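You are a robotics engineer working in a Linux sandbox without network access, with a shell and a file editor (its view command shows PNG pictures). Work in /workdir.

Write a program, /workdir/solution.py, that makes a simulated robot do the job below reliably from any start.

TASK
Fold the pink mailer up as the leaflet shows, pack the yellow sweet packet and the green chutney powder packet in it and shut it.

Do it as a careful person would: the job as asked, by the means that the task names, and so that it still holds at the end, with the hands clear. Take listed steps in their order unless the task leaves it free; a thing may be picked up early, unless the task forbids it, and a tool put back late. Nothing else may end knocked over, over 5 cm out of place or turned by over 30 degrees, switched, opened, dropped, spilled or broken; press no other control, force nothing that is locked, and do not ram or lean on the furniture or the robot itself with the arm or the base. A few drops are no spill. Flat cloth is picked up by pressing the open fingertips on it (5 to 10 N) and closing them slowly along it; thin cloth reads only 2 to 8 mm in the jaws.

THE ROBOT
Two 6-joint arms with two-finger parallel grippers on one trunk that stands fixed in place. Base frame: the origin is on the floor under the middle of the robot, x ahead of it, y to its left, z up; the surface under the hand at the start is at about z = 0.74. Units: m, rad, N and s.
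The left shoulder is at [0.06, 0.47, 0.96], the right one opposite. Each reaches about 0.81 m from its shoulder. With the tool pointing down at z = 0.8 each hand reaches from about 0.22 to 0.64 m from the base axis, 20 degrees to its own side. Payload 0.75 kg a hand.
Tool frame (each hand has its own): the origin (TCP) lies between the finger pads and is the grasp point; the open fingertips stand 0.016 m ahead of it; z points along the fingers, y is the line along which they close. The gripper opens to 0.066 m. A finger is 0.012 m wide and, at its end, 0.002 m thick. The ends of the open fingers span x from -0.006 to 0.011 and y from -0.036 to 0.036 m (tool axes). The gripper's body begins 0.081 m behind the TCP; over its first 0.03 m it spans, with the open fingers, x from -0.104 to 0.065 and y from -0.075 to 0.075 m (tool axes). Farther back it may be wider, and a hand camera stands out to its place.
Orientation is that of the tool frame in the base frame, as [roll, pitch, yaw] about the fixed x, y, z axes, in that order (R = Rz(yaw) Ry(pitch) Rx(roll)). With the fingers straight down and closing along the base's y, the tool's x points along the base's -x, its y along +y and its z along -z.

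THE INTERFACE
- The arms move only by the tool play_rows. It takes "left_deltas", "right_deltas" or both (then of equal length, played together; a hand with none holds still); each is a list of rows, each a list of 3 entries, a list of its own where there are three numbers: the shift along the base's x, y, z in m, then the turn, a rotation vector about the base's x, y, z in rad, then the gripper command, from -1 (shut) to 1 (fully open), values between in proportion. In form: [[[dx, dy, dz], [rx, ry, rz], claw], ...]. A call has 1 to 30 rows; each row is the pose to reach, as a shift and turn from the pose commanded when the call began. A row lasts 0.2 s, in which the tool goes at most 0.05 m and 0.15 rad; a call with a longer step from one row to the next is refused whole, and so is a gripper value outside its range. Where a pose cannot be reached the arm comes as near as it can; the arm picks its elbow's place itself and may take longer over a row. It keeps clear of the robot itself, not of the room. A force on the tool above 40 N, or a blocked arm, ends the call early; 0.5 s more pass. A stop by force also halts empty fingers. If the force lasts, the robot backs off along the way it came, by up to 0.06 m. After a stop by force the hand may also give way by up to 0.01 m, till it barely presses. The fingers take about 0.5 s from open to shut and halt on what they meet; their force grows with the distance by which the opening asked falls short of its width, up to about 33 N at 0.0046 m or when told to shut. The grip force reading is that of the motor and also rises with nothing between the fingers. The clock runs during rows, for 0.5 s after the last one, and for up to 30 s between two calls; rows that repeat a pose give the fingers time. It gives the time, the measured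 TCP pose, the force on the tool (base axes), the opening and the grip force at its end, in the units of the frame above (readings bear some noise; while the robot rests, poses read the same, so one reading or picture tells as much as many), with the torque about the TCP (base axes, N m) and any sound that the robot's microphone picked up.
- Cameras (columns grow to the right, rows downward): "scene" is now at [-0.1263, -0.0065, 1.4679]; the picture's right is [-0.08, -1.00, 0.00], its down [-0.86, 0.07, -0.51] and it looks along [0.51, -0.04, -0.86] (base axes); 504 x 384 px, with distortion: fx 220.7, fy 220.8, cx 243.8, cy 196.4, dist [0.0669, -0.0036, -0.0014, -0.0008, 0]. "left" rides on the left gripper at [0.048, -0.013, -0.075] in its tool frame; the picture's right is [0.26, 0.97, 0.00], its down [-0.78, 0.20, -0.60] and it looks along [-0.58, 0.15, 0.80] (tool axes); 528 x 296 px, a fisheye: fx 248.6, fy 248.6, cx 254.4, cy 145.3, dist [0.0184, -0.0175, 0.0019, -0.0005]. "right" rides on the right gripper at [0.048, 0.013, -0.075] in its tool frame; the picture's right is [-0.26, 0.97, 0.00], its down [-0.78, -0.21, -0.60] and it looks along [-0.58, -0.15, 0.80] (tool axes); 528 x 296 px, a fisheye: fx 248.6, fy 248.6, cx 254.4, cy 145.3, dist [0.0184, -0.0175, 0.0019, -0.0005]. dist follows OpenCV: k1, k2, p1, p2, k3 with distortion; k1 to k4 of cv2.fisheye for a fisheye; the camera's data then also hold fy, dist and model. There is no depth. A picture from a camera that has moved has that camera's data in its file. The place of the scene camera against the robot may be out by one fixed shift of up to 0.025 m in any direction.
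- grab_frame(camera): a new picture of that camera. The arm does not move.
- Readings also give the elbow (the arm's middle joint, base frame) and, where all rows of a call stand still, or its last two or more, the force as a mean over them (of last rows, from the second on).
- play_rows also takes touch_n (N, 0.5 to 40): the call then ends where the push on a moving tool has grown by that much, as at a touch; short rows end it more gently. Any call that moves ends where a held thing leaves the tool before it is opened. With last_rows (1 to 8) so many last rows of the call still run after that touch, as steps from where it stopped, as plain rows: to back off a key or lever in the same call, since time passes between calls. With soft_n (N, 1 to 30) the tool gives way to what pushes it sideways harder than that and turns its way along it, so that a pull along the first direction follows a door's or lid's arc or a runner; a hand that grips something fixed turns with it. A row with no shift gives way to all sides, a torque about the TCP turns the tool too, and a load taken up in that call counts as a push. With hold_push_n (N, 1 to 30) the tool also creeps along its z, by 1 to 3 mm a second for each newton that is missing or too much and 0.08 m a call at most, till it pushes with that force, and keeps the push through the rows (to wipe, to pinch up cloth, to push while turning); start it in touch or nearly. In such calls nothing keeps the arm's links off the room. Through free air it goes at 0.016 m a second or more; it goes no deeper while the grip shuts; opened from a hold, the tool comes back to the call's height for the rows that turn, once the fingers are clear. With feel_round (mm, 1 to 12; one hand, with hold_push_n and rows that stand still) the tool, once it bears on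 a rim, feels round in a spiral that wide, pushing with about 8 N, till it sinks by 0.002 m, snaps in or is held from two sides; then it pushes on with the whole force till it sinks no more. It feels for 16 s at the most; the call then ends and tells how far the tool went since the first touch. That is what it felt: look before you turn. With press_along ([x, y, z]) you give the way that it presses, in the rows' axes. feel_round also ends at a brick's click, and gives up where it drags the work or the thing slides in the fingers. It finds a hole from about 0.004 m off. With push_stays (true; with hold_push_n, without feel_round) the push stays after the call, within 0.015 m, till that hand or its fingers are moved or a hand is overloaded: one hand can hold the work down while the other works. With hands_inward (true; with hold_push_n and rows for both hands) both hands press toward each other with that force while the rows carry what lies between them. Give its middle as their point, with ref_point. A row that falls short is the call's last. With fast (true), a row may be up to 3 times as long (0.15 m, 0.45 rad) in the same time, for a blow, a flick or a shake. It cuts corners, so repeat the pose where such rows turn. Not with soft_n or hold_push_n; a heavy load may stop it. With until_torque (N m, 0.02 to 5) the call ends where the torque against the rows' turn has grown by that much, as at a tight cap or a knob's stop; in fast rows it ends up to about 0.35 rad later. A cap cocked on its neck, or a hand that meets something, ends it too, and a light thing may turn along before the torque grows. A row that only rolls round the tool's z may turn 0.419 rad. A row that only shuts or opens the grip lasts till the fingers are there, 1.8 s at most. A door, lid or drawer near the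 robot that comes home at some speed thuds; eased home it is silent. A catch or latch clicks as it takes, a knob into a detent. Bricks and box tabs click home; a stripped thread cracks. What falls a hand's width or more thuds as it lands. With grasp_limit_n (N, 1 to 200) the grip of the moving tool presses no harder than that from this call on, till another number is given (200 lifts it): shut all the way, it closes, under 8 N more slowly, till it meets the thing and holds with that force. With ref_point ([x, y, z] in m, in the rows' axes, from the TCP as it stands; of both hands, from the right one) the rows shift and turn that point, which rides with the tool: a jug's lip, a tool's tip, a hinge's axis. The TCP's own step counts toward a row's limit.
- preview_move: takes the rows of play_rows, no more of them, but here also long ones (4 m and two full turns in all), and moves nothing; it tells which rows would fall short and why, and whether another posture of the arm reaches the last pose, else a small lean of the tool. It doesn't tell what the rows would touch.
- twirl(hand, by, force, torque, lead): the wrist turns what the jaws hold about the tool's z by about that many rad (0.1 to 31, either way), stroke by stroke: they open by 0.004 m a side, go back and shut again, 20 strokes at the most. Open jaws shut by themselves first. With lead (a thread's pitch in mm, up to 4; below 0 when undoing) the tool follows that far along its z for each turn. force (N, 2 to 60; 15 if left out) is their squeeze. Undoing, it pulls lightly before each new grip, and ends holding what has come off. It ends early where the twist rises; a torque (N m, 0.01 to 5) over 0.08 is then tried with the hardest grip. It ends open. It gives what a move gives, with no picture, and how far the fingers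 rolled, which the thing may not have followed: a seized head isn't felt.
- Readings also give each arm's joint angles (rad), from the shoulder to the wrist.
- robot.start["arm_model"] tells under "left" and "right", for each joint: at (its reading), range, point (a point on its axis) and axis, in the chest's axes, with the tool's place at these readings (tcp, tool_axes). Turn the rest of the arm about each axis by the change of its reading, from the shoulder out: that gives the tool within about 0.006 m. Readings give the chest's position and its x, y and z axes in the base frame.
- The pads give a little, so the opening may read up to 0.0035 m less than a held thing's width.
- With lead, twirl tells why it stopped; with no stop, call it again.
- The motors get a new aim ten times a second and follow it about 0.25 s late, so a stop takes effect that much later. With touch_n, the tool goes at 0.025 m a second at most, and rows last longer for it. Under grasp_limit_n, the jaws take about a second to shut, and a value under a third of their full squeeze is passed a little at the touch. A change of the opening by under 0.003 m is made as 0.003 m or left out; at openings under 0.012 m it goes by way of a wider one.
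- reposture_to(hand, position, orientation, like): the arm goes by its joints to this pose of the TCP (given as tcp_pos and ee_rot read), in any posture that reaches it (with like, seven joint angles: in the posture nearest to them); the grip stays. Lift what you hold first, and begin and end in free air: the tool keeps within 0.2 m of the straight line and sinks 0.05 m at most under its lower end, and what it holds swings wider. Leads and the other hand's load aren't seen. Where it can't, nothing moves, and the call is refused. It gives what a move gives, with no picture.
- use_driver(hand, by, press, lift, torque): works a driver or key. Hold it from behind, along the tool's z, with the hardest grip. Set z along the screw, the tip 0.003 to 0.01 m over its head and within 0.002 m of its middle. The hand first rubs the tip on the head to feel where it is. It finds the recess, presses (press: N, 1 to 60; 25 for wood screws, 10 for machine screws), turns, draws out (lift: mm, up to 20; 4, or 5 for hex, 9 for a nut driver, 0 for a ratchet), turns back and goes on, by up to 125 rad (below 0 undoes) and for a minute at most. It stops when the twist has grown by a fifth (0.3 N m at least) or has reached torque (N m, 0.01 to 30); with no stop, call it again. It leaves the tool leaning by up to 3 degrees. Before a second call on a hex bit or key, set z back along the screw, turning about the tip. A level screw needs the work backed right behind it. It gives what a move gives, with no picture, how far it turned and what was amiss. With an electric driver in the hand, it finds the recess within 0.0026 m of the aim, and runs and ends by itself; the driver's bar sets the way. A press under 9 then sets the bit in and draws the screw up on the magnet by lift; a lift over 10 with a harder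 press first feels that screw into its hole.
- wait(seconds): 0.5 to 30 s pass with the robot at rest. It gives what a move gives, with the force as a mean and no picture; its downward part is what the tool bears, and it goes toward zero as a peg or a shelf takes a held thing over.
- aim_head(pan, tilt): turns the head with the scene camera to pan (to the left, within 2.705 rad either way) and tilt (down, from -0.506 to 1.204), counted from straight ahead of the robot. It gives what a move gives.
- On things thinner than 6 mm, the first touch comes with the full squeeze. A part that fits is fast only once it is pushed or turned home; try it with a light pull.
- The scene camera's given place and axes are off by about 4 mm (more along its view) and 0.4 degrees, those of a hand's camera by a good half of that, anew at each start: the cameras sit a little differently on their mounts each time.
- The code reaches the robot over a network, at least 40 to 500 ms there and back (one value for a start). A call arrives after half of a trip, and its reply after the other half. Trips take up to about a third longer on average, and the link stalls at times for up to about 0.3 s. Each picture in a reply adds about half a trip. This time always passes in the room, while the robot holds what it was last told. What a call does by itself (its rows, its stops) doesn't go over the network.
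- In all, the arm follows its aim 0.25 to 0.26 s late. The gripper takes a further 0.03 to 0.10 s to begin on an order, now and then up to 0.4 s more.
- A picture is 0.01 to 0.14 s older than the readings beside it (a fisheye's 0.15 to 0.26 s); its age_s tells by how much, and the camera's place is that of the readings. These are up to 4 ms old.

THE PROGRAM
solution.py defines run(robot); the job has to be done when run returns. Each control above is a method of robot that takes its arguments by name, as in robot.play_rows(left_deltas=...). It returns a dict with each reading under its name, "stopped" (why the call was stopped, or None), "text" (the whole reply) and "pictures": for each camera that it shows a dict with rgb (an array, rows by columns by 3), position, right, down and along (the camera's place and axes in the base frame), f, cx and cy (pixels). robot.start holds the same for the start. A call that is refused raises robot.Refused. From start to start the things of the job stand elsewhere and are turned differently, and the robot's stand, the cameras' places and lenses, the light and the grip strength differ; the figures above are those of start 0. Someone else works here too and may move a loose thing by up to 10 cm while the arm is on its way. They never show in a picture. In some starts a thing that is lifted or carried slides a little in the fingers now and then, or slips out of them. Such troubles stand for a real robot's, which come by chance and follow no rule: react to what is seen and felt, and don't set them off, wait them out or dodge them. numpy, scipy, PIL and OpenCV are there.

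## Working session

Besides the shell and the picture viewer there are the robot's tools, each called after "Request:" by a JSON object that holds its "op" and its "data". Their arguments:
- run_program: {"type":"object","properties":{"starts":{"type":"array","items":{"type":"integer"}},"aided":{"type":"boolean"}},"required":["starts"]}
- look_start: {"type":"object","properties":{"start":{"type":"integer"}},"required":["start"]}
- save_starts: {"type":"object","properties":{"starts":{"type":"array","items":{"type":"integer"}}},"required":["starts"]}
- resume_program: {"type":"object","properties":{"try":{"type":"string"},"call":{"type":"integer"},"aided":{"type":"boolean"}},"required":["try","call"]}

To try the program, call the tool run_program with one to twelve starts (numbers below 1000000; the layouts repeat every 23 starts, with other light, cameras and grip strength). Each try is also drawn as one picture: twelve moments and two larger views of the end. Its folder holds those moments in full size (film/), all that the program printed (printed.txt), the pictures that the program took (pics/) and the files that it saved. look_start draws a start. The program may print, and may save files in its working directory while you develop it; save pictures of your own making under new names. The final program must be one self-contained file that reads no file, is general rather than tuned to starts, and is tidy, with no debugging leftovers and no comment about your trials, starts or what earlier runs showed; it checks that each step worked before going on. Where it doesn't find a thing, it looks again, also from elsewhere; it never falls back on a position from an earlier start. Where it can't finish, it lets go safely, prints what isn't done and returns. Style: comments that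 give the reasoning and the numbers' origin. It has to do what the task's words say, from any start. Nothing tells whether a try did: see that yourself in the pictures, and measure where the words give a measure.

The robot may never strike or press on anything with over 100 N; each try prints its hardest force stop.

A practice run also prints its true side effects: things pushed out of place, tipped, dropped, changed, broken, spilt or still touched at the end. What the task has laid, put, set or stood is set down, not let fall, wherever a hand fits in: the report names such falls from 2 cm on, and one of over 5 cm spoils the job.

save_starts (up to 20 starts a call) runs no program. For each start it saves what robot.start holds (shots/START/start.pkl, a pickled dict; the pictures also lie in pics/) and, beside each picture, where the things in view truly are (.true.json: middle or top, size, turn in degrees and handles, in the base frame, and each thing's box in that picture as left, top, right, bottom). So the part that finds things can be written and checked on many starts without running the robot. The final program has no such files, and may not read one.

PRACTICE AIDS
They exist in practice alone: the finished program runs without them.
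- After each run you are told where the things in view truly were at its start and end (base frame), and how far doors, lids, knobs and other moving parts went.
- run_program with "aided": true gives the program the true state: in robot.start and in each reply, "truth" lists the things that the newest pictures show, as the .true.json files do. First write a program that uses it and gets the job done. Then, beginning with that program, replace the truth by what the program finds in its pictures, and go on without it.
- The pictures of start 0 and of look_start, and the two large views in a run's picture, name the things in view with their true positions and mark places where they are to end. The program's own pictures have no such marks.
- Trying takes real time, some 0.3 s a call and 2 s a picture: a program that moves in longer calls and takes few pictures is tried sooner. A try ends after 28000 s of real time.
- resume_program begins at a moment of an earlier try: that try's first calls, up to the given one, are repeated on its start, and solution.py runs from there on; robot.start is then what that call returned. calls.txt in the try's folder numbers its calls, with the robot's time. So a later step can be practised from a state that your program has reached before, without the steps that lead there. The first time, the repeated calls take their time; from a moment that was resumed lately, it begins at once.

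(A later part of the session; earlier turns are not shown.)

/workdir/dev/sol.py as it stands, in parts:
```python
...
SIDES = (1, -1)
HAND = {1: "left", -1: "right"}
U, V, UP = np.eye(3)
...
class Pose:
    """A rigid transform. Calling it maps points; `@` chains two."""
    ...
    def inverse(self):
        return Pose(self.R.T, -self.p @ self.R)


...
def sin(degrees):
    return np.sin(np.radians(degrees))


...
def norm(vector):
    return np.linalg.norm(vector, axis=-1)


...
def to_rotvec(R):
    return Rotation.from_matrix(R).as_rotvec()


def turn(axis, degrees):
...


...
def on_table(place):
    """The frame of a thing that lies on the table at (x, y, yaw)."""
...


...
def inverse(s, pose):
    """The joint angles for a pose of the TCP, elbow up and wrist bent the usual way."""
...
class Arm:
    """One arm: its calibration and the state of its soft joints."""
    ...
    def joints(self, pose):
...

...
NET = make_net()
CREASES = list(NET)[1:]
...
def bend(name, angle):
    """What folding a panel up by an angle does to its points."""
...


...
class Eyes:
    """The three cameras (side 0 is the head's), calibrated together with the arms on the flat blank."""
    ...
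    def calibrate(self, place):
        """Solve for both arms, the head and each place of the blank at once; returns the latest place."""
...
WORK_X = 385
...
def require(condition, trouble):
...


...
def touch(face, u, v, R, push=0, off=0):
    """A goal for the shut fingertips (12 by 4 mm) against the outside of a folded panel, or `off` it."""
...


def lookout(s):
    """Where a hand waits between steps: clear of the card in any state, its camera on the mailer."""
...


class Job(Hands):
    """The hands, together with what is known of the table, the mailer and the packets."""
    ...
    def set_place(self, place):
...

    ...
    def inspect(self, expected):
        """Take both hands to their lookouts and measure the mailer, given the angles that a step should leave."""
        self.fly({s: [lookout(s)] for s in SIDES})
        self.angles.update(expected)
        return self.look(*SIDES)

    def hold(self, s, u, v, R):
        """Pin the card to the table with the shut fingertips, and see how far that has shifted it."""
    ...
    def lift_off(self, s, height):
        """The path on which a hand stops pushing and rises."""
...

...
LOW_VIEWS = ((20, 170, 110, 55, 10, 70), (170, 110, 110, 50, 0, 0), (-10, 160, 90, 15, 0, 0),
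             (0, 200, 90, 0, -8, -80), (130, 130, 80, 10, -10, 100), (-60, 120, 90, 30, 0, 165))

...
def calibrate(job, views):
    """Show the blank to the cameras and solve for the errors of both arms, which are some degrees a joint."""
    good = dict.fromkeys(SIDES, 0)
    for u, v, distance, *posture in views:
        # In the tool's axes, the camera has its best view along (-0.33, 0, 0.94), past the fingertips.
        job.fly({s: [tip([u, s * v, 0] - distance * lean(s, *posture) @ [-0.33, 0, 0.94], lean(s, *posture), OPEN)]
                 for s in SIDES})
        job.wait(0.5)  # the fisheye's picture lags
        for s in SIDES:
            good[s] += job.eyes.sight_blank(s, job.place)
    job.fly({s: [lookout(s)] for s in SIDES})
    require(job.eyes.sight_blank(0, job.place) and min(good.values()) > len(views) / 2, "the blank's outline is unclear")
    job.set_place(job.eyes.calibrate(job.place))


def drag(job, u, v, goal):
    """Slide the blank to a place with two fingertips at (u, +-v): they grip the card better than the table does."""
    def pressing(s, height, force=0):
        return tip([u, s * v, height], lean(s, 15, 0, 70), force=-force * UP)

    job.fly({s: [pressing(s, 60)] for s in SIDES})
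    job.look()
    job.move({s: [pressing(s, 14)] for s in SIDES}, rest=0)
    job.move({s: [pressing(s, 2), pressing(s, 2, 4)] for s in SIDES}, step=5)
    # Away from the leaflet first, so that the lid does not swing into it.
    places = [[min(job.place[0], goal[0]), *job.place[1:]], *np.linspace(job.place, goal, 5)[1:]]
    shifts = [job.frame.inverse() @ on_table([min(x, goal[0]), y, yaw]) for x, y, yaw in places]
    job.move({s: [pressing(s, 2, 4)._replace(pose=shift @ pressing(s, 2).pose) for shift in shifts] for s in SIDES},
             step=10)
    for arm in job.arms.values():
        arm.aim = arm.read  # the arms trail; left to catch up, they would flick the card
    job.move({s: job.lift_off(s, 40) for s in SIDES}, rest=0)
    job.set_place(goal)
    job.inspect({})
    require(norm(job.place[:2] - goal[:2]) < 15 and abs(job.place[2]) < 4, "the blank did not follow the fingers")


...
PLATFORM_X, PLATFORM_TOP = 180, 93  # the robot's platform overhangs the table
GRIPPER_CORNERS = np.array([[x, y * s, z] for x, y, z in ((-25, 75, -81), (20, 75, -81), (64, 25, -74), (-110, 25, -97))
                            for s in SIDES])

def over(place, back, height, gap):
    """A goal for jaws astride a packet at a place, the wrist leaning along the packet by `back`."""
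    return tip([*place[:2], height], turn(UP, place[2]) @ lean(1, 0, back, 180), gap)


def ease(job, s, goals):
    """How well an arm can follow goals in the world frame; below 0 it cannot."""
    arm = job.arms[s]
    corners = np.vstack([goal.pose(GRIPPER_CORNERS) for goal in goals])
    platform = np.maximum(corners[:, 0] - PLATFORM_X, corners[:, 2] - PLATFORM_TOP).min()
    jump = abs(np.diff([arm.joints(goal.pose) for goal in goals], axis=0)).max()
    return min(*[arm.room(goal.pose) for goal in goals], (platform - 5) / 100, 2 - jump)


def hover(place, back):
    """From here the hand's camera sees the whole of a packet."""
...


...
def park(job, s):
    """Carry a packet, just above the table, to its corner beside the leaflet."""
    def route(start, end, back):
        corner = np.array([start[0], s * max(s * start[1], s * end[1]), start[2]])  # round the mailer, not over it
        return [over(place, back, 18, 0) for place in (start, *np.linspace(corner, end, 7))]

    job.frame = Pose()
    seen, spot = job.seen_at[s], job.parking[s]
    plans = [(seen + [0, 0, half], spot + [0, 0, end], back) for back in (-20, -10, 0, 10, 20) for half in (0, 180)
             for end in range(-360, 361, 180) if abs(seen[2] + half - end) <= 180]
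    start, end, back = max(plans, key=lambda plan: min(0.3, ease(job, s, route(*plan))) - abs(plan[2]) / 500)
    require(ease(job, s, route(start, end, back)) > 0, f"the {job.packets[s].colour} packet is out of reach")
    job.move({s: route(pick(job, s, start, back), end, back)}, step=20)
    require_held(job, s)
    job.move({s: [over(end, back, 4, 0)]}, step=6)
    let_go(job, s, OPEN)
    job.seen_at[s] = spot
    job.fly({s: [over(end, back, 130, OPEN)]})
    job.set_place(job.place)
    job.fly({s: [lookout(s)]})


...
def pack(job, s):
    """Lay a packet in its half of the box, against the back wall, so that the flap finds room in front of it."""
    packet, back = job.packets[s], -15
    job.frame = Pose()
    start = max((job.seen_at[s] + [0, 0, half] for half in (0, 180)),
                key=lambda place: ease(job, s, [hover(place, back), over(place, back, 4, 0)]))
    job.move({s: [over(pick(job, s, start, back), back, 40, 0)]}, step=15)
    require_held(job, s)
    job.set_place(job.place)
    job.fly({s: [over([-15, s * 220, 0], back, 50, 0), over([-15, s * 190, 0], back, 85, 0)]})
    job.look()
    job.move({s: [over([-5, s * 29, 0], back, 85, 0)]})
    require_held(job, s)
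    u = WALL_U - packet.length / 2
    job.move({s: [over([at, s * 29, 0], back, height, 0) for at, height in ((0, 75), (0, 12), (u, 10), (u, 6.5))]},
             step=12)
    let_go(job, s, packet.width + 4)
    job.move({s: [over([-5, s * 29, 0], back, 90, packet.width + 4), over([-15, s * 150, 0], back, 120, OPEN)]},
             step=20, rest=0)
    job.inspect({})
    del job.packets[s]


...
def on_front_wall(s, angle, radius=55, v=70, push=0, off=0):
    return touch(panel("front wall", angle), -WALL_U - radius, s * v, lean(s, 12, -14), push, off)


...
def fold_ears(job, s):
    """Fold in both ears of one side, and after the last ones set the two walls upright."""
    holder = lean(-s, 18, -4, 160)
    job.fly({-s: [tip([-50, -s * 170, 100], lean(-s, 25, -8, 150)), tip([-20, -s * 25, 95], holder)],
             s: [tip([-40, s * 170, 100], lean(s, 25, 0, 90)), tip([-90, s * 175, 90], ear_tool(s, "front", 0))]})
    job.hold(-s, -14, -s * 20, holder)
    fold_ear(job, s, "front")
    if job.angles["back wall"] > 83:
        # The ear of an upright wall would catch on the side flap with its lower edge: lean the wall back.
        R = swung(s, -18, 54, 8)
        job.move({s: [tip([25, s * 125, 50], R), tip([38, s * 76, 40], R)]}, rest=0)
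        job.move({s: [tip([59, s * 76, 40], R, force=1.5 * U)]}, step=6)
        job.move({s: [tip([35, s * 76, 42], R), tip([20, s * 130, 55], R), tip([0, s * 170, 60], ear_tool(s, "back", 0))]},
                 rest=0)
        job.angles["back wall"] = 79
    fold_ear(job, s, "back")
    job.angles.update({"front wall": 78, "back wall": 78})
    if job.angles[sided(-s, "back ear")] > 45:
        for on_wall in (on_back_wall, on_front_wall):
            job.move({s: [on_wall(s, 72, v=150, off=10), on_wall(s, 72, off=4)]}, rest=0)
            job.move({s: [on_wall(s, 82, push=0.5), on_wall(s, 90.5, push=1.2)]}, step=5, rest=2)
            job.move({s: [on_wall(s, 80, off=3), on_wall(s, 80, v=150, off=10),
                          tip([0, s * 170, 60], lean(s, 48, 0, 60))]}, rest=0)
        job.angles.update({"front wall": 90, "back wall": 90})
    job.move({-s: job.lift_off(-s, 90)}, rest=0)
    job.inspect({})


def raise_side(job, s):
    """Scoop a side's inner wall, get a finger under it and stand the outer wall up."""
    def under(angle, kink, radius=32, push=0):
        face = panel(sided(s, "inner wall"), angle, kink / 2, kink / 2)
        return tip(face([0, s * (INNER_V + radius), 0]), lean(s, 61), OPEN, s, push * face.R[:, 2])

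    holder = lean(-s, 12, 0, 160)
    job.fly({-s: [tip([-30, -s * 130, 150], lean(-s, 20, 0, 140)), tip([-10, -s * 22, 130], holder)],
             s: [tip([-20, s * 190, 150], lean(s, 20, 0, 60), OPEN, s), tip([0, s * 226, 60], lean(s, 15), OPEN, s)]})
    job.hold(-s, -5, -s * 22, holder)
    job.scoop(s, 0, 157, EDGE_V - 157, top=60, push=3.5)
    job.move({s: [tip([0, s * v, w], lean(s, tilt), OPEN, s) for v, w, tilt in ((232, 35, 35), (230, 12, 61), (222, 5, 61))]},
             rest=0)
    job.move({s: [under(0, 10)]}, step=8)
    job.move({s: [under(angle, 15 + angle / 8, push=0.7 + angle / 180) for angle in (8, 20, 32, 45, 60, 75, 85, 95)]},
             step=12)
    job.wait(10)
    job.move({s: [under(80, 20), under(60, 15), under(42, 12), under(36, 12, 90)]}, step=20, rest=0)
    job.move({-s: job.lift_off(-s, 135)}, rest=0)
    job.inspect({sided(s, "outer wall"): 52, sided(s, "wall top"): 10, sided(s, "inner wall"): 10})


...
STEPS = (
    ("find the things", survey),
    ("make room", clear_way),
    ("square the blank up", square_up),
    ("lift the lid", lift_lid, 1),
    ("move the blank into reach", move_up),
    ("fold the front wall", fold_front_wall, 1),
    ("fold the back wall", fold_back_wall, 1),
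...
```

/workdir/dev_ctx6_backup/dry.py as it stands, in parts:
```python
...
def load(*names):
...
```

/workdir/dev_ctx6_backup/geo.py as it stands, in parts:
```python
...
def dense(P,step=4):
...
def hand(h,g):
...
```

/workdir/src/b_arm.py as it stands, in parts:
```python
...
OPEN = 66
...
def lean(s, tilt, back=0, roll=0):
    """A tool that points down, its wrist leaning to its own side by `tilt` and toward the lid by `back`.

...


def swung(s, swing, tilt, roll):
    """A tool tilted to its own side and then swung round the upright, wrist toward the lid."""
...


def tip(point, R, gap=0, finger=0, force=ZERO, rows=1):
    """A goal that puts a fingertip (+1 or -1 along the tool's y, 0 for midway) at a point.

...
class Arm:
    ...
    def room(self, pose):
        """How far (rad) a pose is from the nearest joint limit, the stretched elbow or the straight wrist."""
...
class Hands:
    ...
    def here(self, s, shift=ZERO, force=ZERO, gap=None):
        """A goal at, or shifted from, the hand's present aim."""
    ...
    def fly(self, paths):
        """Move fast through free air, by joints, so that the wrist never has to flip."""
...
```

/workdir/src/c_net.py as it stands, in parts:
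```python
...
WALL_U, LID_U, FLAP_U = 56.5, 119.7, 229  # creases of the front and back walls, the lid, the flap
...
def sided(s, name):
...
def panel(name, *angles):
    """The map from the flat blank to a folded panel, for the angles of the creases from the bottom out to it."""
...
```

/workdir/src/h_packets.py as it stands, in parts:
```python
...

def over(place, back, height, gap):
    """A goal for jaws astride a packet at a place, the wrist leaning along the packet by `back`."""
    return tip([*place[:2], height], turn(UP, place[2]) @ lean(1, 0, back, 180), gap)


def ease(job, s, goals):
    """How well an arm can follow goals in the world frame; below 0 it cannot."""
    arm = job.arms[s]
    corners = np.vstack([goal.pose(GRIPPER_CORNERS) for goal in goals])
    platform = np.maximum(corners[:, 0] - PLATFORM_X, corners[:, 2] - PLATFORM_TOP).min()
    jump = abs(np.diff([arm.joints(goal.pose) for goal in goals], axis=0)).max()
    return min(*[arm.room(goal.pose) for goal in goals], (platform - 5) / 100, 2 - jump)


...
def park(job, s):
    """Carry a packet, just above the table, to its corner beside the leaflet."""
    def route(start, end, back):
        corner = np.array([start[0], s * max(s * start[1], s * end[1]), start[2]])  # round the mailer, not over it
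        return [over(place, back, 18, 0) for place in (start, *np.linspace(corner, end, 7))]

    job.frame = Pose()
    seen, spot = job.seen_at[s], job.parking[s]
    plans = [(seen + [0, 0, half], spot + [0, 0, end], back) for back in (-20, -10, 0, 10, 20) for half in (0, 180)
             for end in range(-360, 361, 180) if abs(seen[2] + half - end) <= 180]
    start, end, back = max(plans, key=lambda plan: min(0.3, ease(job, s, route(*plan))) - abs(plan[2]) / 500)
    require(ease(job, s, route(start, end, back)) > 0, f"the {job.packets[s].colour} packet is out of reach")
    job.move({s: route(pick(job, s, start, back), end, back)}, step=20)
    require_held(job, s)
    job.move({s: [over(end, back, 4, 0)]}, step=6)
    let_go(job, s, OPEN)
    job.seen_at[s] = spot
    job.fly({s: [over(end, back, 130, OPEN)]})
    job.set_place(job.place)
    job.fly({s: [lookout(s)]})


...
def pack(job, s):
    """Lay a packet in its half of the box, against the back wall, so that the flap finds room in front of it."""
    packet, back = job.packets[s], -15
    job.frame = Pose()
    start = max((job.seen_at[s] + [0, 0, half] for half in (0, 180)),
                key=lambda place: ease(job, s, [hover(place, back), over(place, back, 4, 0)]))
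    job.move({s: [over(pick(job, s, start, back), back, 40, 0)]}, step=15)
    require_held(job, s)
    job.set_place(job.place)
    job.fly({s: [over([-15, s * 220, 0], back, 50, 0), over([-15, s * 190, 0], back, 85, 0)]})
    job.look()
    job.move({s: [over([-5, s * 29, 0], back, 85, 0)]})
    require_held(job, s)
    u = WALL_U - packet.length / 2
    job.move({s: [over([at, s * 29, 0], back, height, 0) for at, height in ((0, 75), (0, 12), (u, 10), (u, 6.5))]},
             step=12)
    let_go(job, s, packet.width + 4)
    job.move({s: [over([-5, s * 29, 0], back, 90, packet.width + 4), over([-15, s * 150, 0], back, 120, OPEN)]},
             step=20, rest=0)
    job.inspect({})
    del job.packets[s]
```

```bash
cd /workdir && sed -i 's/("fold the front wall", fold_front_wall, 1)/("fold the front wall", fold_front_wall, -1)/' src/k_run.py && ./mk2 && cat > dev/dry2.py <<'EOF'
import sys,pickle,json,inspect; sys.path.insert(0,'/workdir/dev')
import sol; from sol import *
from scipy.spatial import ConvexHull
import geo
from functools import lru_cache
@lru_cache(None)
def parts(s,g):
    H=geo.hand(HAND[s],g); return {k:(np.vstack([P,((P[:,None]+P[None])/2)[np.triu_indices(len(P),1)]]),ConvexHull(P).equations) for k,P in H.items()}
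DENSE={n:geo.dense(np.c_[np.array(p.corners,float),np.full(len(p.corners),1.3)],7) for n,p in NET.items()}
def cardpts(place,A):
    poses={'bottom':on_table(place)}
    for n in CREASES: poses[n]=poses[NET[n].parent]@bend(n,A.get(n,0))
    return np.vstack([poses[n](DENSE[n]) for n in NET]),np.concatenate([[n]*len(DENSE[n]) for n in NET])
def sd(E,Q): return (Q@E[:,:3].T+E[:,3]).max(1)
ab=lambda n:''.join(w[0] for w in n.split())
class Fake:
    def __init__(s,k): s.start=pickle.load(open(f'/workdir/shots/{k}/start.pkl','rb'))
    def grab_frame(s,camera): return s.start
class Dry(Job):
    rows=0; on=True; every=2; lim=6
    def anchor(s,h,pose): s.arms[h].ordered=pose
    def wait(s,t): s.rows+=5*t
    def settle(s,*a): pass
    def look(s,*a,**k): s.trueplace=s.place; return []
    def move(s,paths,step=25,rest=1,by_joints=False,**o): s.flying=by_joints; s.aims={h:[] for h in SIDES}; Job.move(s,paths,step,rest,by_joints,**o)
    def play(s,rows,**o):
        N=len(next(iter(rows.values()))); s.rows+=N+4; W={}
        def flag(k,v,lim):
            if v<lim: W[k]=min(W.get(k,1e9),v)
        if s.on and s.place is not None: C,names=cardpts(s.place,s.angles)
        for i in range(N):
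            P={}
            for h,a in s.arms.items():
                if h in rows:
                    o_,g=rows[h][i]; flag(f'{HAND[h][0]}STEP',50-norm(o_.p-a.ordered.p),1); flag(f'{HAND[h][0]}TURN',150-1000*norm(to_rotvec(o_.R@a.ordered.R.T)),3); a.ordered=o_
                    P[h]=a.pose(s.aims[h][min(i,len(s.aims[h])-1)]),parts(h,2*int(g/2))
                else: P[h]=a.pose(a.aim),parts(h,2*int(a.gap/2))
            if not s.on or ((N-1-i)%s.every): continue
            for h in rows:
                pose,S=P[h]; L=HAND[h][0].upper(); q=s.arms[h].joints(pose)
                for n,v in dict(q2=1.2-q[1],elbow=q[2]-0.7,q5=2.95-abs(q[3]),sing=q[4]-0.25,q6=2.15-q[4],q7=3-abs(q[5])).items(): flag(L+'.'+n,100*v,0)
                O=pose.inverse()(P[-h][0](np.vstack([p for p,_ in P[-h][1].values()])))
                if s.flying and s.place is not None: Cl=pose.inverse()(C); near=(abs(Cl-[-20,0,-100])<[110,95,140]).all(1); Cl=Cl[near]
                for k,(pts,E) in S.items():
                    w=pose(pts)
                    if k[0]!='f' or s.flying: flag(f'{L}.{k}/tab',w[:,2].min(),s.lim)
                    flag(f'{L}.{k}/PLAT',np.maximum(w[:,0]-180,w[:,2]-93).min(),15)
                    if s.leaflet_x: flag(f'{L}.{k}/LEAF',np.maximum(s.leaflet_x+0.2*w[:,2]-w[:,0],abs(w[:,1]-s.y0)-200).min(),10)
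                    flag(f'{L}.{k}/OTHER',sd(E,O).min(),15)
                    if s.flying and s.place is not None and len(Cl): d=sd(E,Cl); flag(f'{L}.{k}/{ab(names[near][d.argmin()])}',d.min(),10)
        for h in rows: a=s.arms[h]; a.read=a.aim; a.width=max(rows[h][-1][1],50 if 'pa' in s.stepname or 'clear' in s.stepname else 0)
        f=[f for f in inspect.stack(0) if f.filename.endswith('sol.py') and f.function not in('move','fly')][:2]
        if W: print('~' if s.flying else ' ','<'.join(f'{x.function}:{x.lineno}' for x in f),' '.join(f'{k}:{v:.0f}' for k,v in W.items()))
order0=Arm.order; J=[None]
def order(a):
    if J[0] and hasattr(J[0],'aims'): J[0].aims[a.s].append(a.aim)
    return order0(a)
Arm.order=order; Eyes.sight_blank=lambda *a:True; Eyes.calibrate=lambda e,p:p
view0=Eyes.view
class HV:
    def __init__(s,h): s.h=h
    def find_packet(s,p,*a): return J[0].seen_at[s.h],1
Eyes.view=lambda e,s=0: HV(s) if s else view0(e)
def dry(k,first=0,last=99):
    job=J[0]=Dry(Fake(k)); job.y0=np.load('/workdir/dev/poses.npy')[k%23][1]*1000
    for i,(name,step,*a) in enumerate(STEPS[:last+1]):
        job.on=i>=first; job.stepname=step.__name__; r=job.rows
        try: step(job,*a)
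        except Setback as e: print('SETBACK',e)
        if i==0: print('==',k,job.place.round(),job.work_y,job.leaflet_x,[p[1] for p in job.parking.values()])
        if job.on and len(sys.argv)>4: print('--',name,int((job.rows-r)/5),'s')
    return job
if __name__=='__main__':
    for k in eval(sys.argv[1]): dry(k,int(sys.argv[2]),int(sys.argv[3]))
EOF
time python3 dev/dry2.py [3] 0 99 v
```

```text
== 3 [329.  -1.  -0.] 0.0 648.0 [np.float64(264.0), np.float64(-256.0)]
-- find the things 18 s
-- make room 50 s
~ calibrate:827<square_up:862 L.q7:-5 R.q7:-5
-- square the blank up 36 s
-- lift the lid 48 s
-- move the blank into reach 11 s
-- fold the front wall 84 s
-- fold the back wall 49 s
  fold_ear:1113<fold_ears:1128 L.q7:-0
-- fold the left ears 69 s
  fold_ear:1113<fold_ears:1128 R.q7:-4
  fold_ears:1141 R.sing:-8
  fold_ears:1143 R.sing:-6
~ inspect:743<fold_ears:1147 L.rail/f:-4 L.f+/lw:5
-- fold the right ears 93 s
~ raise_side:1157 L.cam/f:6
  raise_side:1164 R.f+/OTHER:14
~ inspect:743<raise_side:1169 L.cam/f:10 L.f+/f:7 L.rail/f:9
-- raise the right side 51 s
~ raise_side:1157 R.cam/f:6
  raise_side:1164 L.f-/OTHER:14
~ inspect:743<raise_side:1169 R.cam/f:10 R.f-/f:7 R.rail/f:9
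-- raise the left side 51 s
~ inspect:743<roll_sides:1214 L.f+/liw:10 L.f-/liw:9 R.f+/riw:9 R.f-/riw:10
-- roll the sides in 55 s
-- pack the left packet 28 s
~ pack:965 R.rail/rw:7
-- pack the right packet 29 s
-- bend the flap 33 s
  enter_wings:1256<shut_lid:1306 R.rail/OTHER:5 L.rail/OTHER:4
  enter_wings:1257<shut_lid:1306 L.rail/OTHER:4 R.rail/OTHER:5
  tuck_flap:1280<shut_lid:1307 R.rail/OTHER:11 L.rail/OTHER:11
  tuck_flap:1282<shut_lid:1307 R.rail/OTHER:12
  tuck_flap:1286<shut_lid:1307 L.d405/OTHER:-1
~ tuck_flap:1287<shut_lid:1307 L.f+/lw:2
~ inspect:743<tuck_flap:1302 R.f-/f:-6
-- shut the lid 75 s
real	0m9.197s
user	0m8.770s
sys	0m0.333s
```

```bash
cd /workdir && python3 - <<'EOF'
def sub(p,*pairs):
    t=open('src/'+p+'.py').read()
    for a,b in zip(pairs[::2],pairs[1::2]):
        assert a in t,(p,a); t=t.replace(a,b)
    open('src/'+p+'.py','w').write(t)
open('dev/ed.py','w').write('''def sub(p,*pairs):
    t=open('/workdir/src/'+p+'.py').read()
    for a,b in zip(pairs[::2],pairs[1::2]):
        assert a in t,(p,a); t=t.replace(a,b)
    open('/workdir/src/'+p+'.py','w').write(t)
def between(p,a,b,new):
    t=open('/workdir/src/'+p+'.py').read(); i=t.index(a); j=t.index(b,i+1) if b else len(t)
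    open('/workdir/src/'+p+'.py','w').write(t[:i]+new+t[j:])
''')
sub('f_job','''        self.fly({s: [lookout(s)] for s in SIDES})
        self.angles.update(expected)
''','''        self.angles.update(expected)
        self.fly({s: [lookout(s)] for s in SIDES})
        self.wait(0.5)  # the fisheyes' pictures lag
''')
sub('g_setup','(-60, 120, 90, 30, 0, 165)','(-60, 120, 90, 30, 0, 150)','(0, 200, 90, 0, -8, -80)','(0, 200, 90, 0, -8, -100)')
sub('i_body','lean(s, 12, -14), push','lean(s, 3, -14), push','tip([-10, -s * 22, 130], holder)','tip([-20, -s * 22, 130], holder)',
 'job.move({-s: job.lift_off(-s, 135)}, rest=0)','job.move({-s: [job.here(-s), tip([-20, -s * 22, 135], holder)]}, rest=0)',
 'job.move({-s: job.lift_off(-s, 90)}, rest=0)','job.move({-s: [*job.lift_off(-s, 75), tip([-35, -s * 60, 110], holder)]}, rest=0)')
sub('h_packets','job.fly({s: [over([-15, s * 220, 0], back, 50, 0), over([-15, s * 190, 0], back, 85, 0)]})',
 'job.fly({s: [over([u, s * v, 0], back, w, 0) for u, v, w in ((160, 245, 40), (-25, 235, 50), (-25, 170, 85))]})')
EOF
./mk2; python3 dev/dry2.py "range(23)" 0 5 | sed 's/np.float64//g'
```

```text
~ calibrate:828<survey:804 L.f-/PLAT:-5
~ calibrate:828<survey:804 L.f-/PLAT:3
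== 0 [268.  15.  16.] 0.0 608.0 [(240.0), (-248.0)]
  park:939<clear_way:954 L.d405/LEAF:-4
  park:941<clear_way:954 L.d405/LEAF:9
  let_go:923<park:942 L.d405/LEAF:9
  let_go:924<park:942 L.d405/LEAF:9
~ park:944<clear_way:954 L.d405/LEAF:8
  drag:846<square_up:862 L.rail/PLAT:10
== 1 [347.  19.  22.] 0.0 668.0 [(248.0), (-308.0)]
~ calibrate:828<survey:804 rTURN:3 R.sing:-13 R.f+/PLAT:-7
~ calibrate:828<survey:804 R.sing:-10 R.f+/PLAT:-1
~ calibrate:833<survey:804 R.sing:-2
== 2 [327.  21. -32.] 0.0 604.0 [(308.0), (-280.0)]
~ park:946<clear_way:954 R.sing:-2
  drag:850<square_up:862 R.rail/PLAT:6 R.cam/PLAT:5
== 3 [329.  -1.  -0.] 0.0 648.0 [(264.0), (-256.0)]
== 4 [354. -74.  11.] 0.0 628.0 [(264.0), (-280.0)]
  park:939<clear_way:954 R.d405/LEAF:-10
  park:941<clear_way:954 R.d405/LEAF:-10
  let_go:923<park:942 R.d405/LEAF:-10
  let_go:924<park:942 R.d405/LEAF:-10
~ park:944<clear_way:954 R.d405/LEAF:-7
== 5 [302.   8.   0.] 0.0 567.2 [(208.0), (-304.0)]
  park:939<clear_way:954 L.f+/LEAF:-16 L.f-/LEAF:-0 L.cam/LEAF:3
  park:941<clear_way:954 L.f+/LEAF:-19 L.f-/LEAF:-0 L.cam/LEAF:3
  let_go:923<park:942 L.f+/LEAF:-28 L.cam/LEAF:3
  let_go:924<park:942 L.f+/LEAF:-26 L.cam/LEAF:3
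~ park:944<clear_way:954 L.f+/LEAF:-17 L.cam/LEAF:2
~ calibrate:828<square_up:863 L.f+/PLAT:6 R.f-/PLAT:6
~ calibrate:828<square_up:863 L.f-/PLAT:-1 R.f+/PLAT:-1
~ calibrate:833<square_up:863 L.f-/PLAT:3 R.f+/PLAT:3
  lift_lid:1006 R.rail/PLAT:15
  hold:750<lift_lid:1008 R.rail/PLAT:13
  hold:751<lift_lid:1008 R.rail/PLAT:13
  lift_lid:1016 R.rail/PLAT:13
  drag:846<move_up:867 L.rail/PLAT:4 R.rail/PLAT:4
  drag:850<move_up:867 L.rail/PLAT:8 R.rail/PLAT:8
~ calibrate:828<survey:804 R.sing:-2 R.f+/PLAT:-7
~ calibrate:828<survey:804 R.f+/PLAT:-3
== 6 [296. -19. -28.] 0.0 620.0 [(312.0), (-280.0)]
  drag:845<square_up:862 R.cam/PLAT:14
  drag:846<square_up:862 R.rail/PLAT:11 R.cam/PLAT:12
~ calibrate:828<survey:804 L.elbow:-3
== 7 [ 376. -119.   -5.] -10.0 583.6 [(256.0), (-336.0)]
  park:939<clear_way:954 R.d405/LEAF:-45 R.mot/LEAF:-6 R.f+/LEAF:-4 R.rail/LEAF:-8 R.wr/LEAF:-2
  park:941<clear_way:954 R.f+/LEAF:-2 R.rail/LEAF:-11 R.mot/LEAF:-2 R.d405/LEAF:-1 R.wr/LEAF:-4
  let_go:923<park:942 R.f+/LEAF:-21 R.rail/LEAF:-11 R.mot/LEAF:-2 R.d405/LEAF:-1 R.wr/LEAF:-4
  let_go:924<park:942 R.f+/LEAF:-19 R.rail/LEAF:-9 R.mot/LEAF:-2 R.d405/LEAF:-1 R.wr/LEAF:-2
~ park:944<clear_way:954 R.f+/LEAF:-10 R.rail/LEAF:0 R.mot/LEAF:-3 R.d405/LEAF:-2 R.wr/LEAF:7
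~ park:946<clear_way:954 R.d405/LEAF:-16
~ calibrate:828<square_up:863 L.f-/PLAT:8 R.f+/PLAT:8
~ calibrate:833<square_up:863 L.f-/PLAT:12 R.f+/PLAT:12
== 8 [353.  91. -22.] 0.0 628.0 [(340.0), (-252.0)]
  park:939<clear_way:954 L.d405/LEAF:-8
~ park:946<clear_way:954 L.d405/LEAF:4
~ calibrate:828<survey:804 R.f+/PLAT:2
~ calibrate:828<survey:804 R.f+/PLAT:6
== 9 [240.  86.  -8.] 0.0 571.2 [(376.0), (-220.0)]
  park:939<clear_way:954 L.d405/LEAF:3
  drag:846<square_up:862 R.rail/PLAT:4
  drag:850<square_up:862 R.rail/PLAT:4
~ calibrate:828<square_up:863 L.f+/PLAT:10 R.f-/PLAT:10
~ calibrate:828<square_up:863 L.f-/PLAT:-1 R.f+/PLAT:-1
~ calibrate:833<square_up:863 L.f-/PLAT:4 R.f+/PLAT:4
  drag:846<move_up:867 L.rail/PLAT:4 R.rail/PLAT:4
  drag:850<move_up:867 L.rail/PLAT:12 R.rail/PLAT:12
~ survey:798 R.elbow:-0
~ calibrate:828<survey:804 R.elbow:-50 R.q2:-1
~ calibrate:828<survey:804 R.q2:-2 R.elbow:-50
~ calibrate:833<survey:804 R.elbow:-34
== 10 [351. 141.  23.] 62.0 651.6 [(380.0), (-152.0)]
~ drag:843<square_up:862 R.elbow:-50 R.q2:-10
  drag:845<square_up:862 R.q2:-12 R.elbow:-41
  drag:846<square_up:862 R.q2:-14 R.elbow:-41
  drag:850<square_up:862 R.q2:-7 R.elbow:-27
~ calibrate:828<square_up:863 L.q7:-3
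~ calibrate:828<survey:804 L.f-/PLAT:6
~ calibrate:828<survey:804 L.f-/PLAT:10
== 11 [293. -38.  19.] 0.0 620.0 [(252.0), (-308.0)]
~ pick:900<park:939 R.f+/PLAT:5
  pick:909<park:939 R.f+/PLAT:5
  pick:910<park:939 R.f+/PLAT:1 R.rail/PLAT:10 R.cam/PLAT:11
  pick:911<park:939 R.rail/PLAT:10 R.cam/PLAT:11
== 12 [299.  54.  -2.] 0.0 592.0 [(320.0), (-244.0)]
~ calibrate:828<square_up:863 L.f-/PLAT:15 R.f+/PLAT:15
== 13 [281. -44.   9.] 0.0 604.0 [(264.0), (-280.0)]
== 14 [242. -77.  -0.] 0.0 587.2 [(272.0), (-280.0)]
  park:939<clear_way:954 R.d405/LEAF:-17 R.f+/LEAF:-3 R.mot/LEAF:8
  park:941<clear_way:954 R.f+/LEAF:-6 R.mot/LEAF:5 R.d405/LEAF:-9
  let_go:923<park:942 R.f+/LEAF:-7 R.mot/LEAF:5 R.d405/LEAF:-9
  let_go:924<park:942 R.f+/LEAF:-4 R.mot/LEAF:7 R.d405/LEAF:-9
~ park:944<clear_way:954 R.f+/LEAF:4 R.d405/LEAF:-10
~ park:946<clear_way:954 R.d405/LEAF:0
~ calibrate:828<square_up:863 L.f-/PLAT:10 R.f+/PLAT:10
== 15 [318.  57.  -1.] 6.0 652.0 [(284.0), (-224.0)]
== 16 [360. -50.   6.] 0.0 644.0 [(240.0), (-280.0)]
== 17 [363.  28. -11.] 0.0 680.0 [(344.0), (-200.0)]
~ calibrate:828<survey:804 R.f+/PLAT:1
~ calibrate:828<survey:804 R.f+/PLAT:6
== 18 [285.  11. -18.] 0.0 612.0 [(340.0), (-272.0)]
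~ calibrate:828<survey:804 L.f-/PLAT:12
== 19 [314. -77.  19.] 0.0 676.0 [(196.0), (-280.0)]
~ pick:900<park:939 L.elbow:-35
  pick:909<park:939 L.elbow:-12
  pick:910<park:939 L.elbow:-10
  pick:911<park:939 L.elbow:-10
  park:939<clear_way:954 L.elbow:-10
== 20 [334. -74. -18.] 0.0 627.2 [(196.0), (-312.0)]
  park:939<clear_way:954 R.d405/LEAF:1
  park:941<clear_way:954 R.d405/LEAF:8
  let_go:923<park:942 R.d405/LEAF:8
  let_go:924<park:942 R.d405/LEAF:8
~ park:944<clear_way:954 R.d405/LEAF:8
== 21 [311. -33. -17.] 0.0 600.0 [(260.0), (-292.0)]
  let_go:923<park:942 R.f-/LEAF:9
== 22 [364.  88. -19.] 0.0 720.0 [(280.0), (-204.0)]
~ pick:900<park:939 R.elbow:-5
```

```bash
cd /workdir && python3 - <<'EOF'
import sys; sys.path.insert(0,'dev')
from ed import *
sub('g_setup','''    good = dict.fromkeys(SIDES, 0)
''','''    good = dict.fromkeys(SIDES, 0)
    job.frame = on_table([np.clip(job.place[0], 310, 340), job.place[1] / 2, 0])  # within both arms' reach
''')
between('g_setup','def drag(',None,'''def drag(job, goal, R):
    """Slide the blank to a place with a fingertip on each side flap: they grip it better than the table does."""
    def pressing(s, place, height, force=0):
        u = np.clip(330 - job.place[0] + s * 135 * sin(job.place[2]), -35, 45)  # off the platform, yet in reach
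        return tip(on_table(place)([u, s * 135, height]), R(s), force=-force * UP)

    job.frame = Pose()
    job.fly({s: [pressing(s, job.place, 110), pressing(s, job.place, 50)] for s in SIDES})
    job.look()
    job.frame = Pose()
    job.move({s: [pressing(s, job.place, 14)] for s in SIDES}, rest=0)
    job.move({s: [pressing(s, job.place, 2), pressing(s, job.place, 2, 4)] for s in SIDES}, step=5)
    # Away from the leaflet first, so that the lid does not swing into it.
    places = [(min(x, goal[0]), y, yaw) for x, y, yaw in np.linspace(job.place, goal, 5)]
    job.move({s: [pressing(s, place, 2, 4) for place in places] for s in SIDES}, step=10)
    for arm in job.arms.values():
        arm.aim = arm.read  # the arms trail; left to catch up, they would flick the card
    job.move({s: job.lift_off(s, 40) for s in SIDES}, rest=0)
    job.set_place(goal)
    job.inspect({})
    require(norm(job.place[:2] - goal[:2]) < 15 and abs(job.place[2]) < 4, "the blank did not follow the fingers")


def square_up(job):
    """Turn the blank to face the robot, 25 mm short of the leaflet, and calibrate finely there."""
    drag(job, [min(330, job.leaflet_x - 310), job.work_y, 0], lambda s: lean(s, 15, 8, 25))
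    calibrate(job, LOW_VIEWS)


def move_up(job):
    drag(job, [WORK_X + 3, job.work_y, 0], lambda s: lean(s, 15, 0, 70))


''')
between('h_packets','GRIPPER_CORNERS =','\n\ndef over','''GRIPPER_CORNERS = np.array([[x, s * y, z] for s in SIDES for x, y, z in (
    (-29, 57, -45), (29, 57, -45), (-25, 75, -81), (20, 75, -81), (64, 25, -74), (-110, 25, -97))])
''')
sub('h_packets','''(platform - 5) / 100, 2 - jump)''','''(platform - 5) / 100, leaflet / 100, 2 - jump)''',
'''    jump = abs''','''    leaflet = job.leaflet_x + 60 - corners[:, 0].max()  # it leans back, and the packets lie beside it
    jump = abs''',
'''        return [over(place, back, 18, 0) for place in (start, *np.linspace(corner, end, 7))]
''','''        return [over(place, back, 18, 0) for place in (start, *np.linspace(corner, end, 7))]

    def merit(start, end, back):
        return min(0.3, ease(job, s, [hover(start, back), over(start, back, 4, 0), *route(start, end, back)]))
''','for back in (-20, -10, 0, 10, 20)','for back in range(-30, 31, 10)',
'key=lambda plan: min(0.3, ease(job, s, route(*plan))) - abs(plan[2]) / 500)','key=lambda plan: merit(*plan) - abs(plan[2]) / 500)','require(ease(job, s, route(start, end, back)) > 0','require(merit(start, end, back) > 0')
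EOF
./mk2; sed -i 's/        if i==0: print/        if i==0: job.leaflet_x=max(job.leaflet_x,596,job.place[0]+285); print/' dev/dry2.py;  python3 dev/dry2.py "range(23)" 0 4 | sed 's/np.float64//g' | grep -B1 -v '^=='
```

```text
== 0 [268.  15.  16.] 0.0 608.0 [(240.0), (-248.0)]
  pick:912<park:945 L.d405/LEAF:1
  pick:913<park:945 L.d405/LEAF:-5
  pick:914<park:945 L.d405/LEAF:-5
  park:945<clear_way:960 L.d405/LEAF:-2 L.rail/LEAF:7
--
== 2 [327.  21. -32.] 0.0 611.9776154052004 [(308.0), (-280.0)]
~ park:952<clear_way:960 R.sing:-2
--
== 5 [302.   8.   0.] 0.0 596 [(208.0), (-304.0)]
  park:945<clear_way:960 L.f+/LEAF:4 L.f-/LEAF:4 L.cam/LEAF:3
  park:947<clear_way:960 L.f+/LEAF:1 L.f-/LEAF:1 L.cam/LEAF:3
  let_go:926<park:948 L.f+/LEAF:1 L.cam/LEAF:3
  let_go:927<park:948 L.f+/LEAF:3 L.cam/LEAF:3
  pick:912<park:945 R.d405/LEAF:-7
  pick:913<park:945 R.d405/LEAF:-13
  pick:914<park:945 R.d405/LEAF:-13
  park:945<clear_way:960 R.d405/LEAF:-8
--
== 8 [353.  91. -22.] 0.0 637.9677961011405 [(340.0), (-252.0)]
  park:945<clear_way:960 L.d405/LEAF:8
== 9 [240.  86.  -8.] 0.0 596 [(376.0), (-220.0)]
~ survey:798 R.elbow:-0
--
== 11 [293. -38.  19.] 0.0 620.0 [(252.0), (-308.0)]
~ pick:903<park:945 R.f+/PLAT:7
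  pick:912<park:945 R.f+/PLAT:10
--
== 13 [281. -44.   9.] 0.0 604.0 [(264.0), (-280.0)]
  park:945<clear_way:960 R.d405/LEAF:10 R.rail/LEAF:9
  let_go:926<park:948 R.f-/LEAF:8
== 14 [242. -77.  -0.] 0.0 596 [(272.0), (-280.0)]
  park:945<clear_way:960 R.f-/LEAF:8
  park:947<clear_way:960 R.f-/LEAF:5
  let_go:926<park:948 R.f-/LEAF:1
  let_go:927<park:948 R.f-/LEAF:3
--
== 19 [314. -77.  19.] 0.0 676.0 [(196.0), (-280.0)]
SETBACK the yellow packet is out of reach
--
== 21 [311. -33. -17.] 0.0 600.0 [(260.0), (-292.0)]
  let_go:926<park:948 R.f-/LEAF:9
== 22 [364.  88. -19.] 0.0 720.0 [(280.0), (-204.0)]
~ pick:903<park:945 R.elbow:-5
```

```bash
cd /workdir && python3 - <<'EOF'
import sys,re; sys.path.insert(0,'dev')
from ed import *
sub('h_packets',', leaflet / 100','','''    leaflet = job.leaflet_x + 60 - corners[:, 0].max()  # it leans back, and the packets lie beside it
''','')
t=open('src/h_packets.py').read()
t=re.sub(r'(?<=[(,] )back(?=[,)])','slant',t).replace('end, back = max','end, slant = max').replace('packet, back = job.packets[s], -15','packet, slant = job.packets[s], (0, -15)')
open('src/h_packets.py','w').write(t)
between('h_packets','def over(','\n\ndef ease','''def over(place, slant, height, gap):
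    """A goal for jaws astride a packet at a place; `slant` is the wrist's lean across and along the packet."""
    R = turn(UP, place[2]) @ lean(1, *slant, 180)
    return tip([*place[:2], height + OPEN / 2 * abs(R[2, 1])], R, gap)
''')
between('h_packets','    plans = [','    require(merit','''    slants = [(across, along) for across in (0, -8, 8) for along in (0, -12, 12, -24, 24)]
    plans = [(seen + [0, 0, half], spot + [0, 0, end], slant) for slant in slants for half in (0, 180)
             for end in range(-360, 361, 180) if abs(seen[2] + half - end) <= 180]
    start, end, slant = max(plans, key=lambda plan: merit(*plan) - np.abs(plan[2]) @ [0.012, 0.002])
''')
sub('h_packets','over(place, slant, 130, OPEN), hover','over(place, slant, 115, OPEN), hover')
EOF
./mk2; sed -i 's/s.leaflet_x+0.2\*w/s.leaflet_x+1.0*w/' dev/dry2.py;  time python3 dev/dry2.py "range(23)" 0 1 | sed 's/np.float64//g' | grep -B1 -v '^=='; python3 dev/dry2.py "[7,10]" 3 99
```

```text
== 2 [327.  21. -32.] 0.0 611.9776154052004 [(308.0), (-280.0)]
~ park:953<clear_way:961 R.sing:-2
--
== 5 [302.   8.   0.] 0.0 596 [(208.0), (-304.0)]
  park:948<clear_way:961 L.f+/LEAF:5 L.f-/LEAF:5
  let_go:926<park:949 L.f+/LEAF:5
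--
== 9 [240.  86.  -8.] 0.0 596 [(376.0), (-220.0)]
~ survey:798 R.elbow:-0
--
== 11 [293. -38.  19.] 0.0 620.0 [(252.0), (-308.0)]
~ pick:903<park:946 R.f+/PLAT:6
  pick:912<park:946 R.f+/PLAT:8
  pick:913<park:946 R.f+/PLAT:12 R.rail/PLAT:13
  pick:914<park:946 R.rail/PLAT:13
--
== 14 [242. -77.  -0.] 0.0 596 [(272.0), (-280.0)]
  let_go:926<park:949 R.f-/LEAF:5
== 7 [ 376. -119.   -5.] -10.0 660.7766582944051 [np.float64(256.0), np.float64(-336.0)]
  fold_ear:1121<fold_ears:1136 R.q7:-5
  fold_ears:1149 R.sing:-7 R.rail/OTHER:4
  fold_ears:1150 R.rail/OTHER:4
  fold_ears:1151 R.rail/OTHER:4 R.sing:-5
  raise_side:1172 R.f+/OTHER:14
~ inspect:744<raise_side:1177 L.rail/f:6
  raise_side:1172 L.f-/OTHER:14
~ inspect:744<raise_side:1177 R.rail/f:6
  enter_wings:1264<shut_lid:1314 R.rail/OTHER:5 L.rail/OTHER:4
  enter_wings:1265<shut_lid:1314 L.rail/OTHER:4 R.rail/OTHER:5
  tuck_flap:1288<shut_lid:1315 R.rail/OTHER:11 L.rail/OTHER:11
  tuck_flap:1290<shut_lid:1315 R.rail/OTHER:12
  tuck_flap:1294<shut_lid:1315 L.d405/OTHER:-1
~ tuck_flap:1295<shut_lid:1315 L.f+/lw:2
== 10 [351. 141.  23.] 62.0 651.6 [np.float64(380.0), np.float64(-152.0)]
  fold_ear:1121<fold_ears:1136 L.q7:-8
  fold_ears:1149 R.sing:-4 R.rail/OTHER:4
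  fold_ears:1150 R.rail/OTHER:4
  fold_ears:1151 R.sing:-3
  raise_side:1172 R.f+/OTHER:14
~ inspect:744<raise_side:1177 L.rail/f:5
  raise_side:1172 L.f-/OTHER:14
~ inspect:744<raise_side:1177 R.rail/f:7
  roll:1195<roll_sides:1208 L.sing:-2
~ pick:903<pack:970 R.elbow:-13
  enter_wings:1264<shut_lid:1314 R.rail/OTHER:5 L.rail/OTHER:4
  enter_wings:1265<shut_lid:1314 L.rail/OTHER:4 R.rail/OTHER:5
  tuck_flap:1288<shut_lid:1315 R.rail/OTHER:11 L.rail/OTHER:11
  tuck_flap:1290<shut_lid:1315 R.rail/OTHER:12
  tuck_flap:1294<shut_lid:1315 L.d405/OTHER:-1
~ tuck_flap:1295<shut_lid:1315 L.f+/lw:2
real	0m53.827s
user	0m36.657s
sys	0m3.241s
```

```bash
cd /workdir && cat > dev/p9.py <<'EOF'
import sys; sys.path.insert(0,'/workdir/dev'); sys.argv=sys.argv[:1]
from dry2 import *
def clr(s,goals,As,others=(),ys=(-15,60),x=385,fingers=-2):
    out=[]
    for y in ys:
        F=on_table([x,y,0]); a=Arm(s)
        for g,A in zip(goals,As):
            pose=F@g.pose; q=a.joints(pose); out.append((100*a.room(pose),'room'+str(q.round(2)))); C,names=cardpts([x,y,0],A); C=pose.inverse()(C)
            O=[pose.inverse()((F@o.pose)(np.vstack([p for p,_ in parts(-s,2*int(o.gap/2)).values()]))) for o in others]
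            for k,(pts,E) in parts(s,2*int(g.gap/2)).items():
                w=pose(pts); d=sd(E,C); out.append((d.min()+(15-fingers)*(k[0]=='f'),k+'/'+names[d.argmin()]))
                if k[0]!='f': out.append((w[:,2].min(),k+'/tab'))
                out.append((np.maximum(w[:,0]-180,w[:,2]-93).min()-5,k+'/plat')); out+=[(sd(E,o).min()-5,k+'/other') for o in O]
    return min(out)
if __name__=='__main__':
    s=-1; H=tip([-14,-s*20,2],lean(-s,18,-4,160)); res=[]
    for tilt in (-5,5,25,35,45,57):
        for back in (-25,-15,-8,0):
            for roll in (0,30,60,85):
                R=lean(s,tilt,back,roll) if tilt<40 else swung(s,back,tilt,roll)
                res.append((clr(s,[touch(panel('front wall',t),-WALL_U-55,s*v,R) for t,v in ((72,150),(72,70),(90,70))],[{'front wall':t,'back wall':90,**{sided(k,e+' ear'):88 for k in SIDES for e in('front','back')}} for t in (72,72,90)],[H]),tilt,back,roll))
    for r in sorted(res)[-10:]: print(r)
EOF
python3 dev/p9.py | sed 's/np.float64//; s/np.str_//'
```

```text
(((14.058778893627462), 'f-/front wall'), 35, 0, 30)
(((14.170669365245997), 'f-/front wall'), 25, 0, 0)
(((14.185796559690074), 'f-/front wall'), 35, 0, 0)
(((14.291108270673385), 'f+/front wall'), 57, -8, 0)
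(((14.328938077985109), 'f-/front wall'), 25, 0, 85)
(((14.435934886438899), 'f-/front wall'), 35, 0, 60)
(((14.514423886559207), 'f-/front wall'), 25, 0, 60)
(((14.842339008996042), 'd405/right wing'), 25, 0, 30)
(((14.889695279917762), 'f-/front wall'), 57, -15, 60)
(((15.197446948144568), 'f+/front wall'), 57, -15, 0)
```

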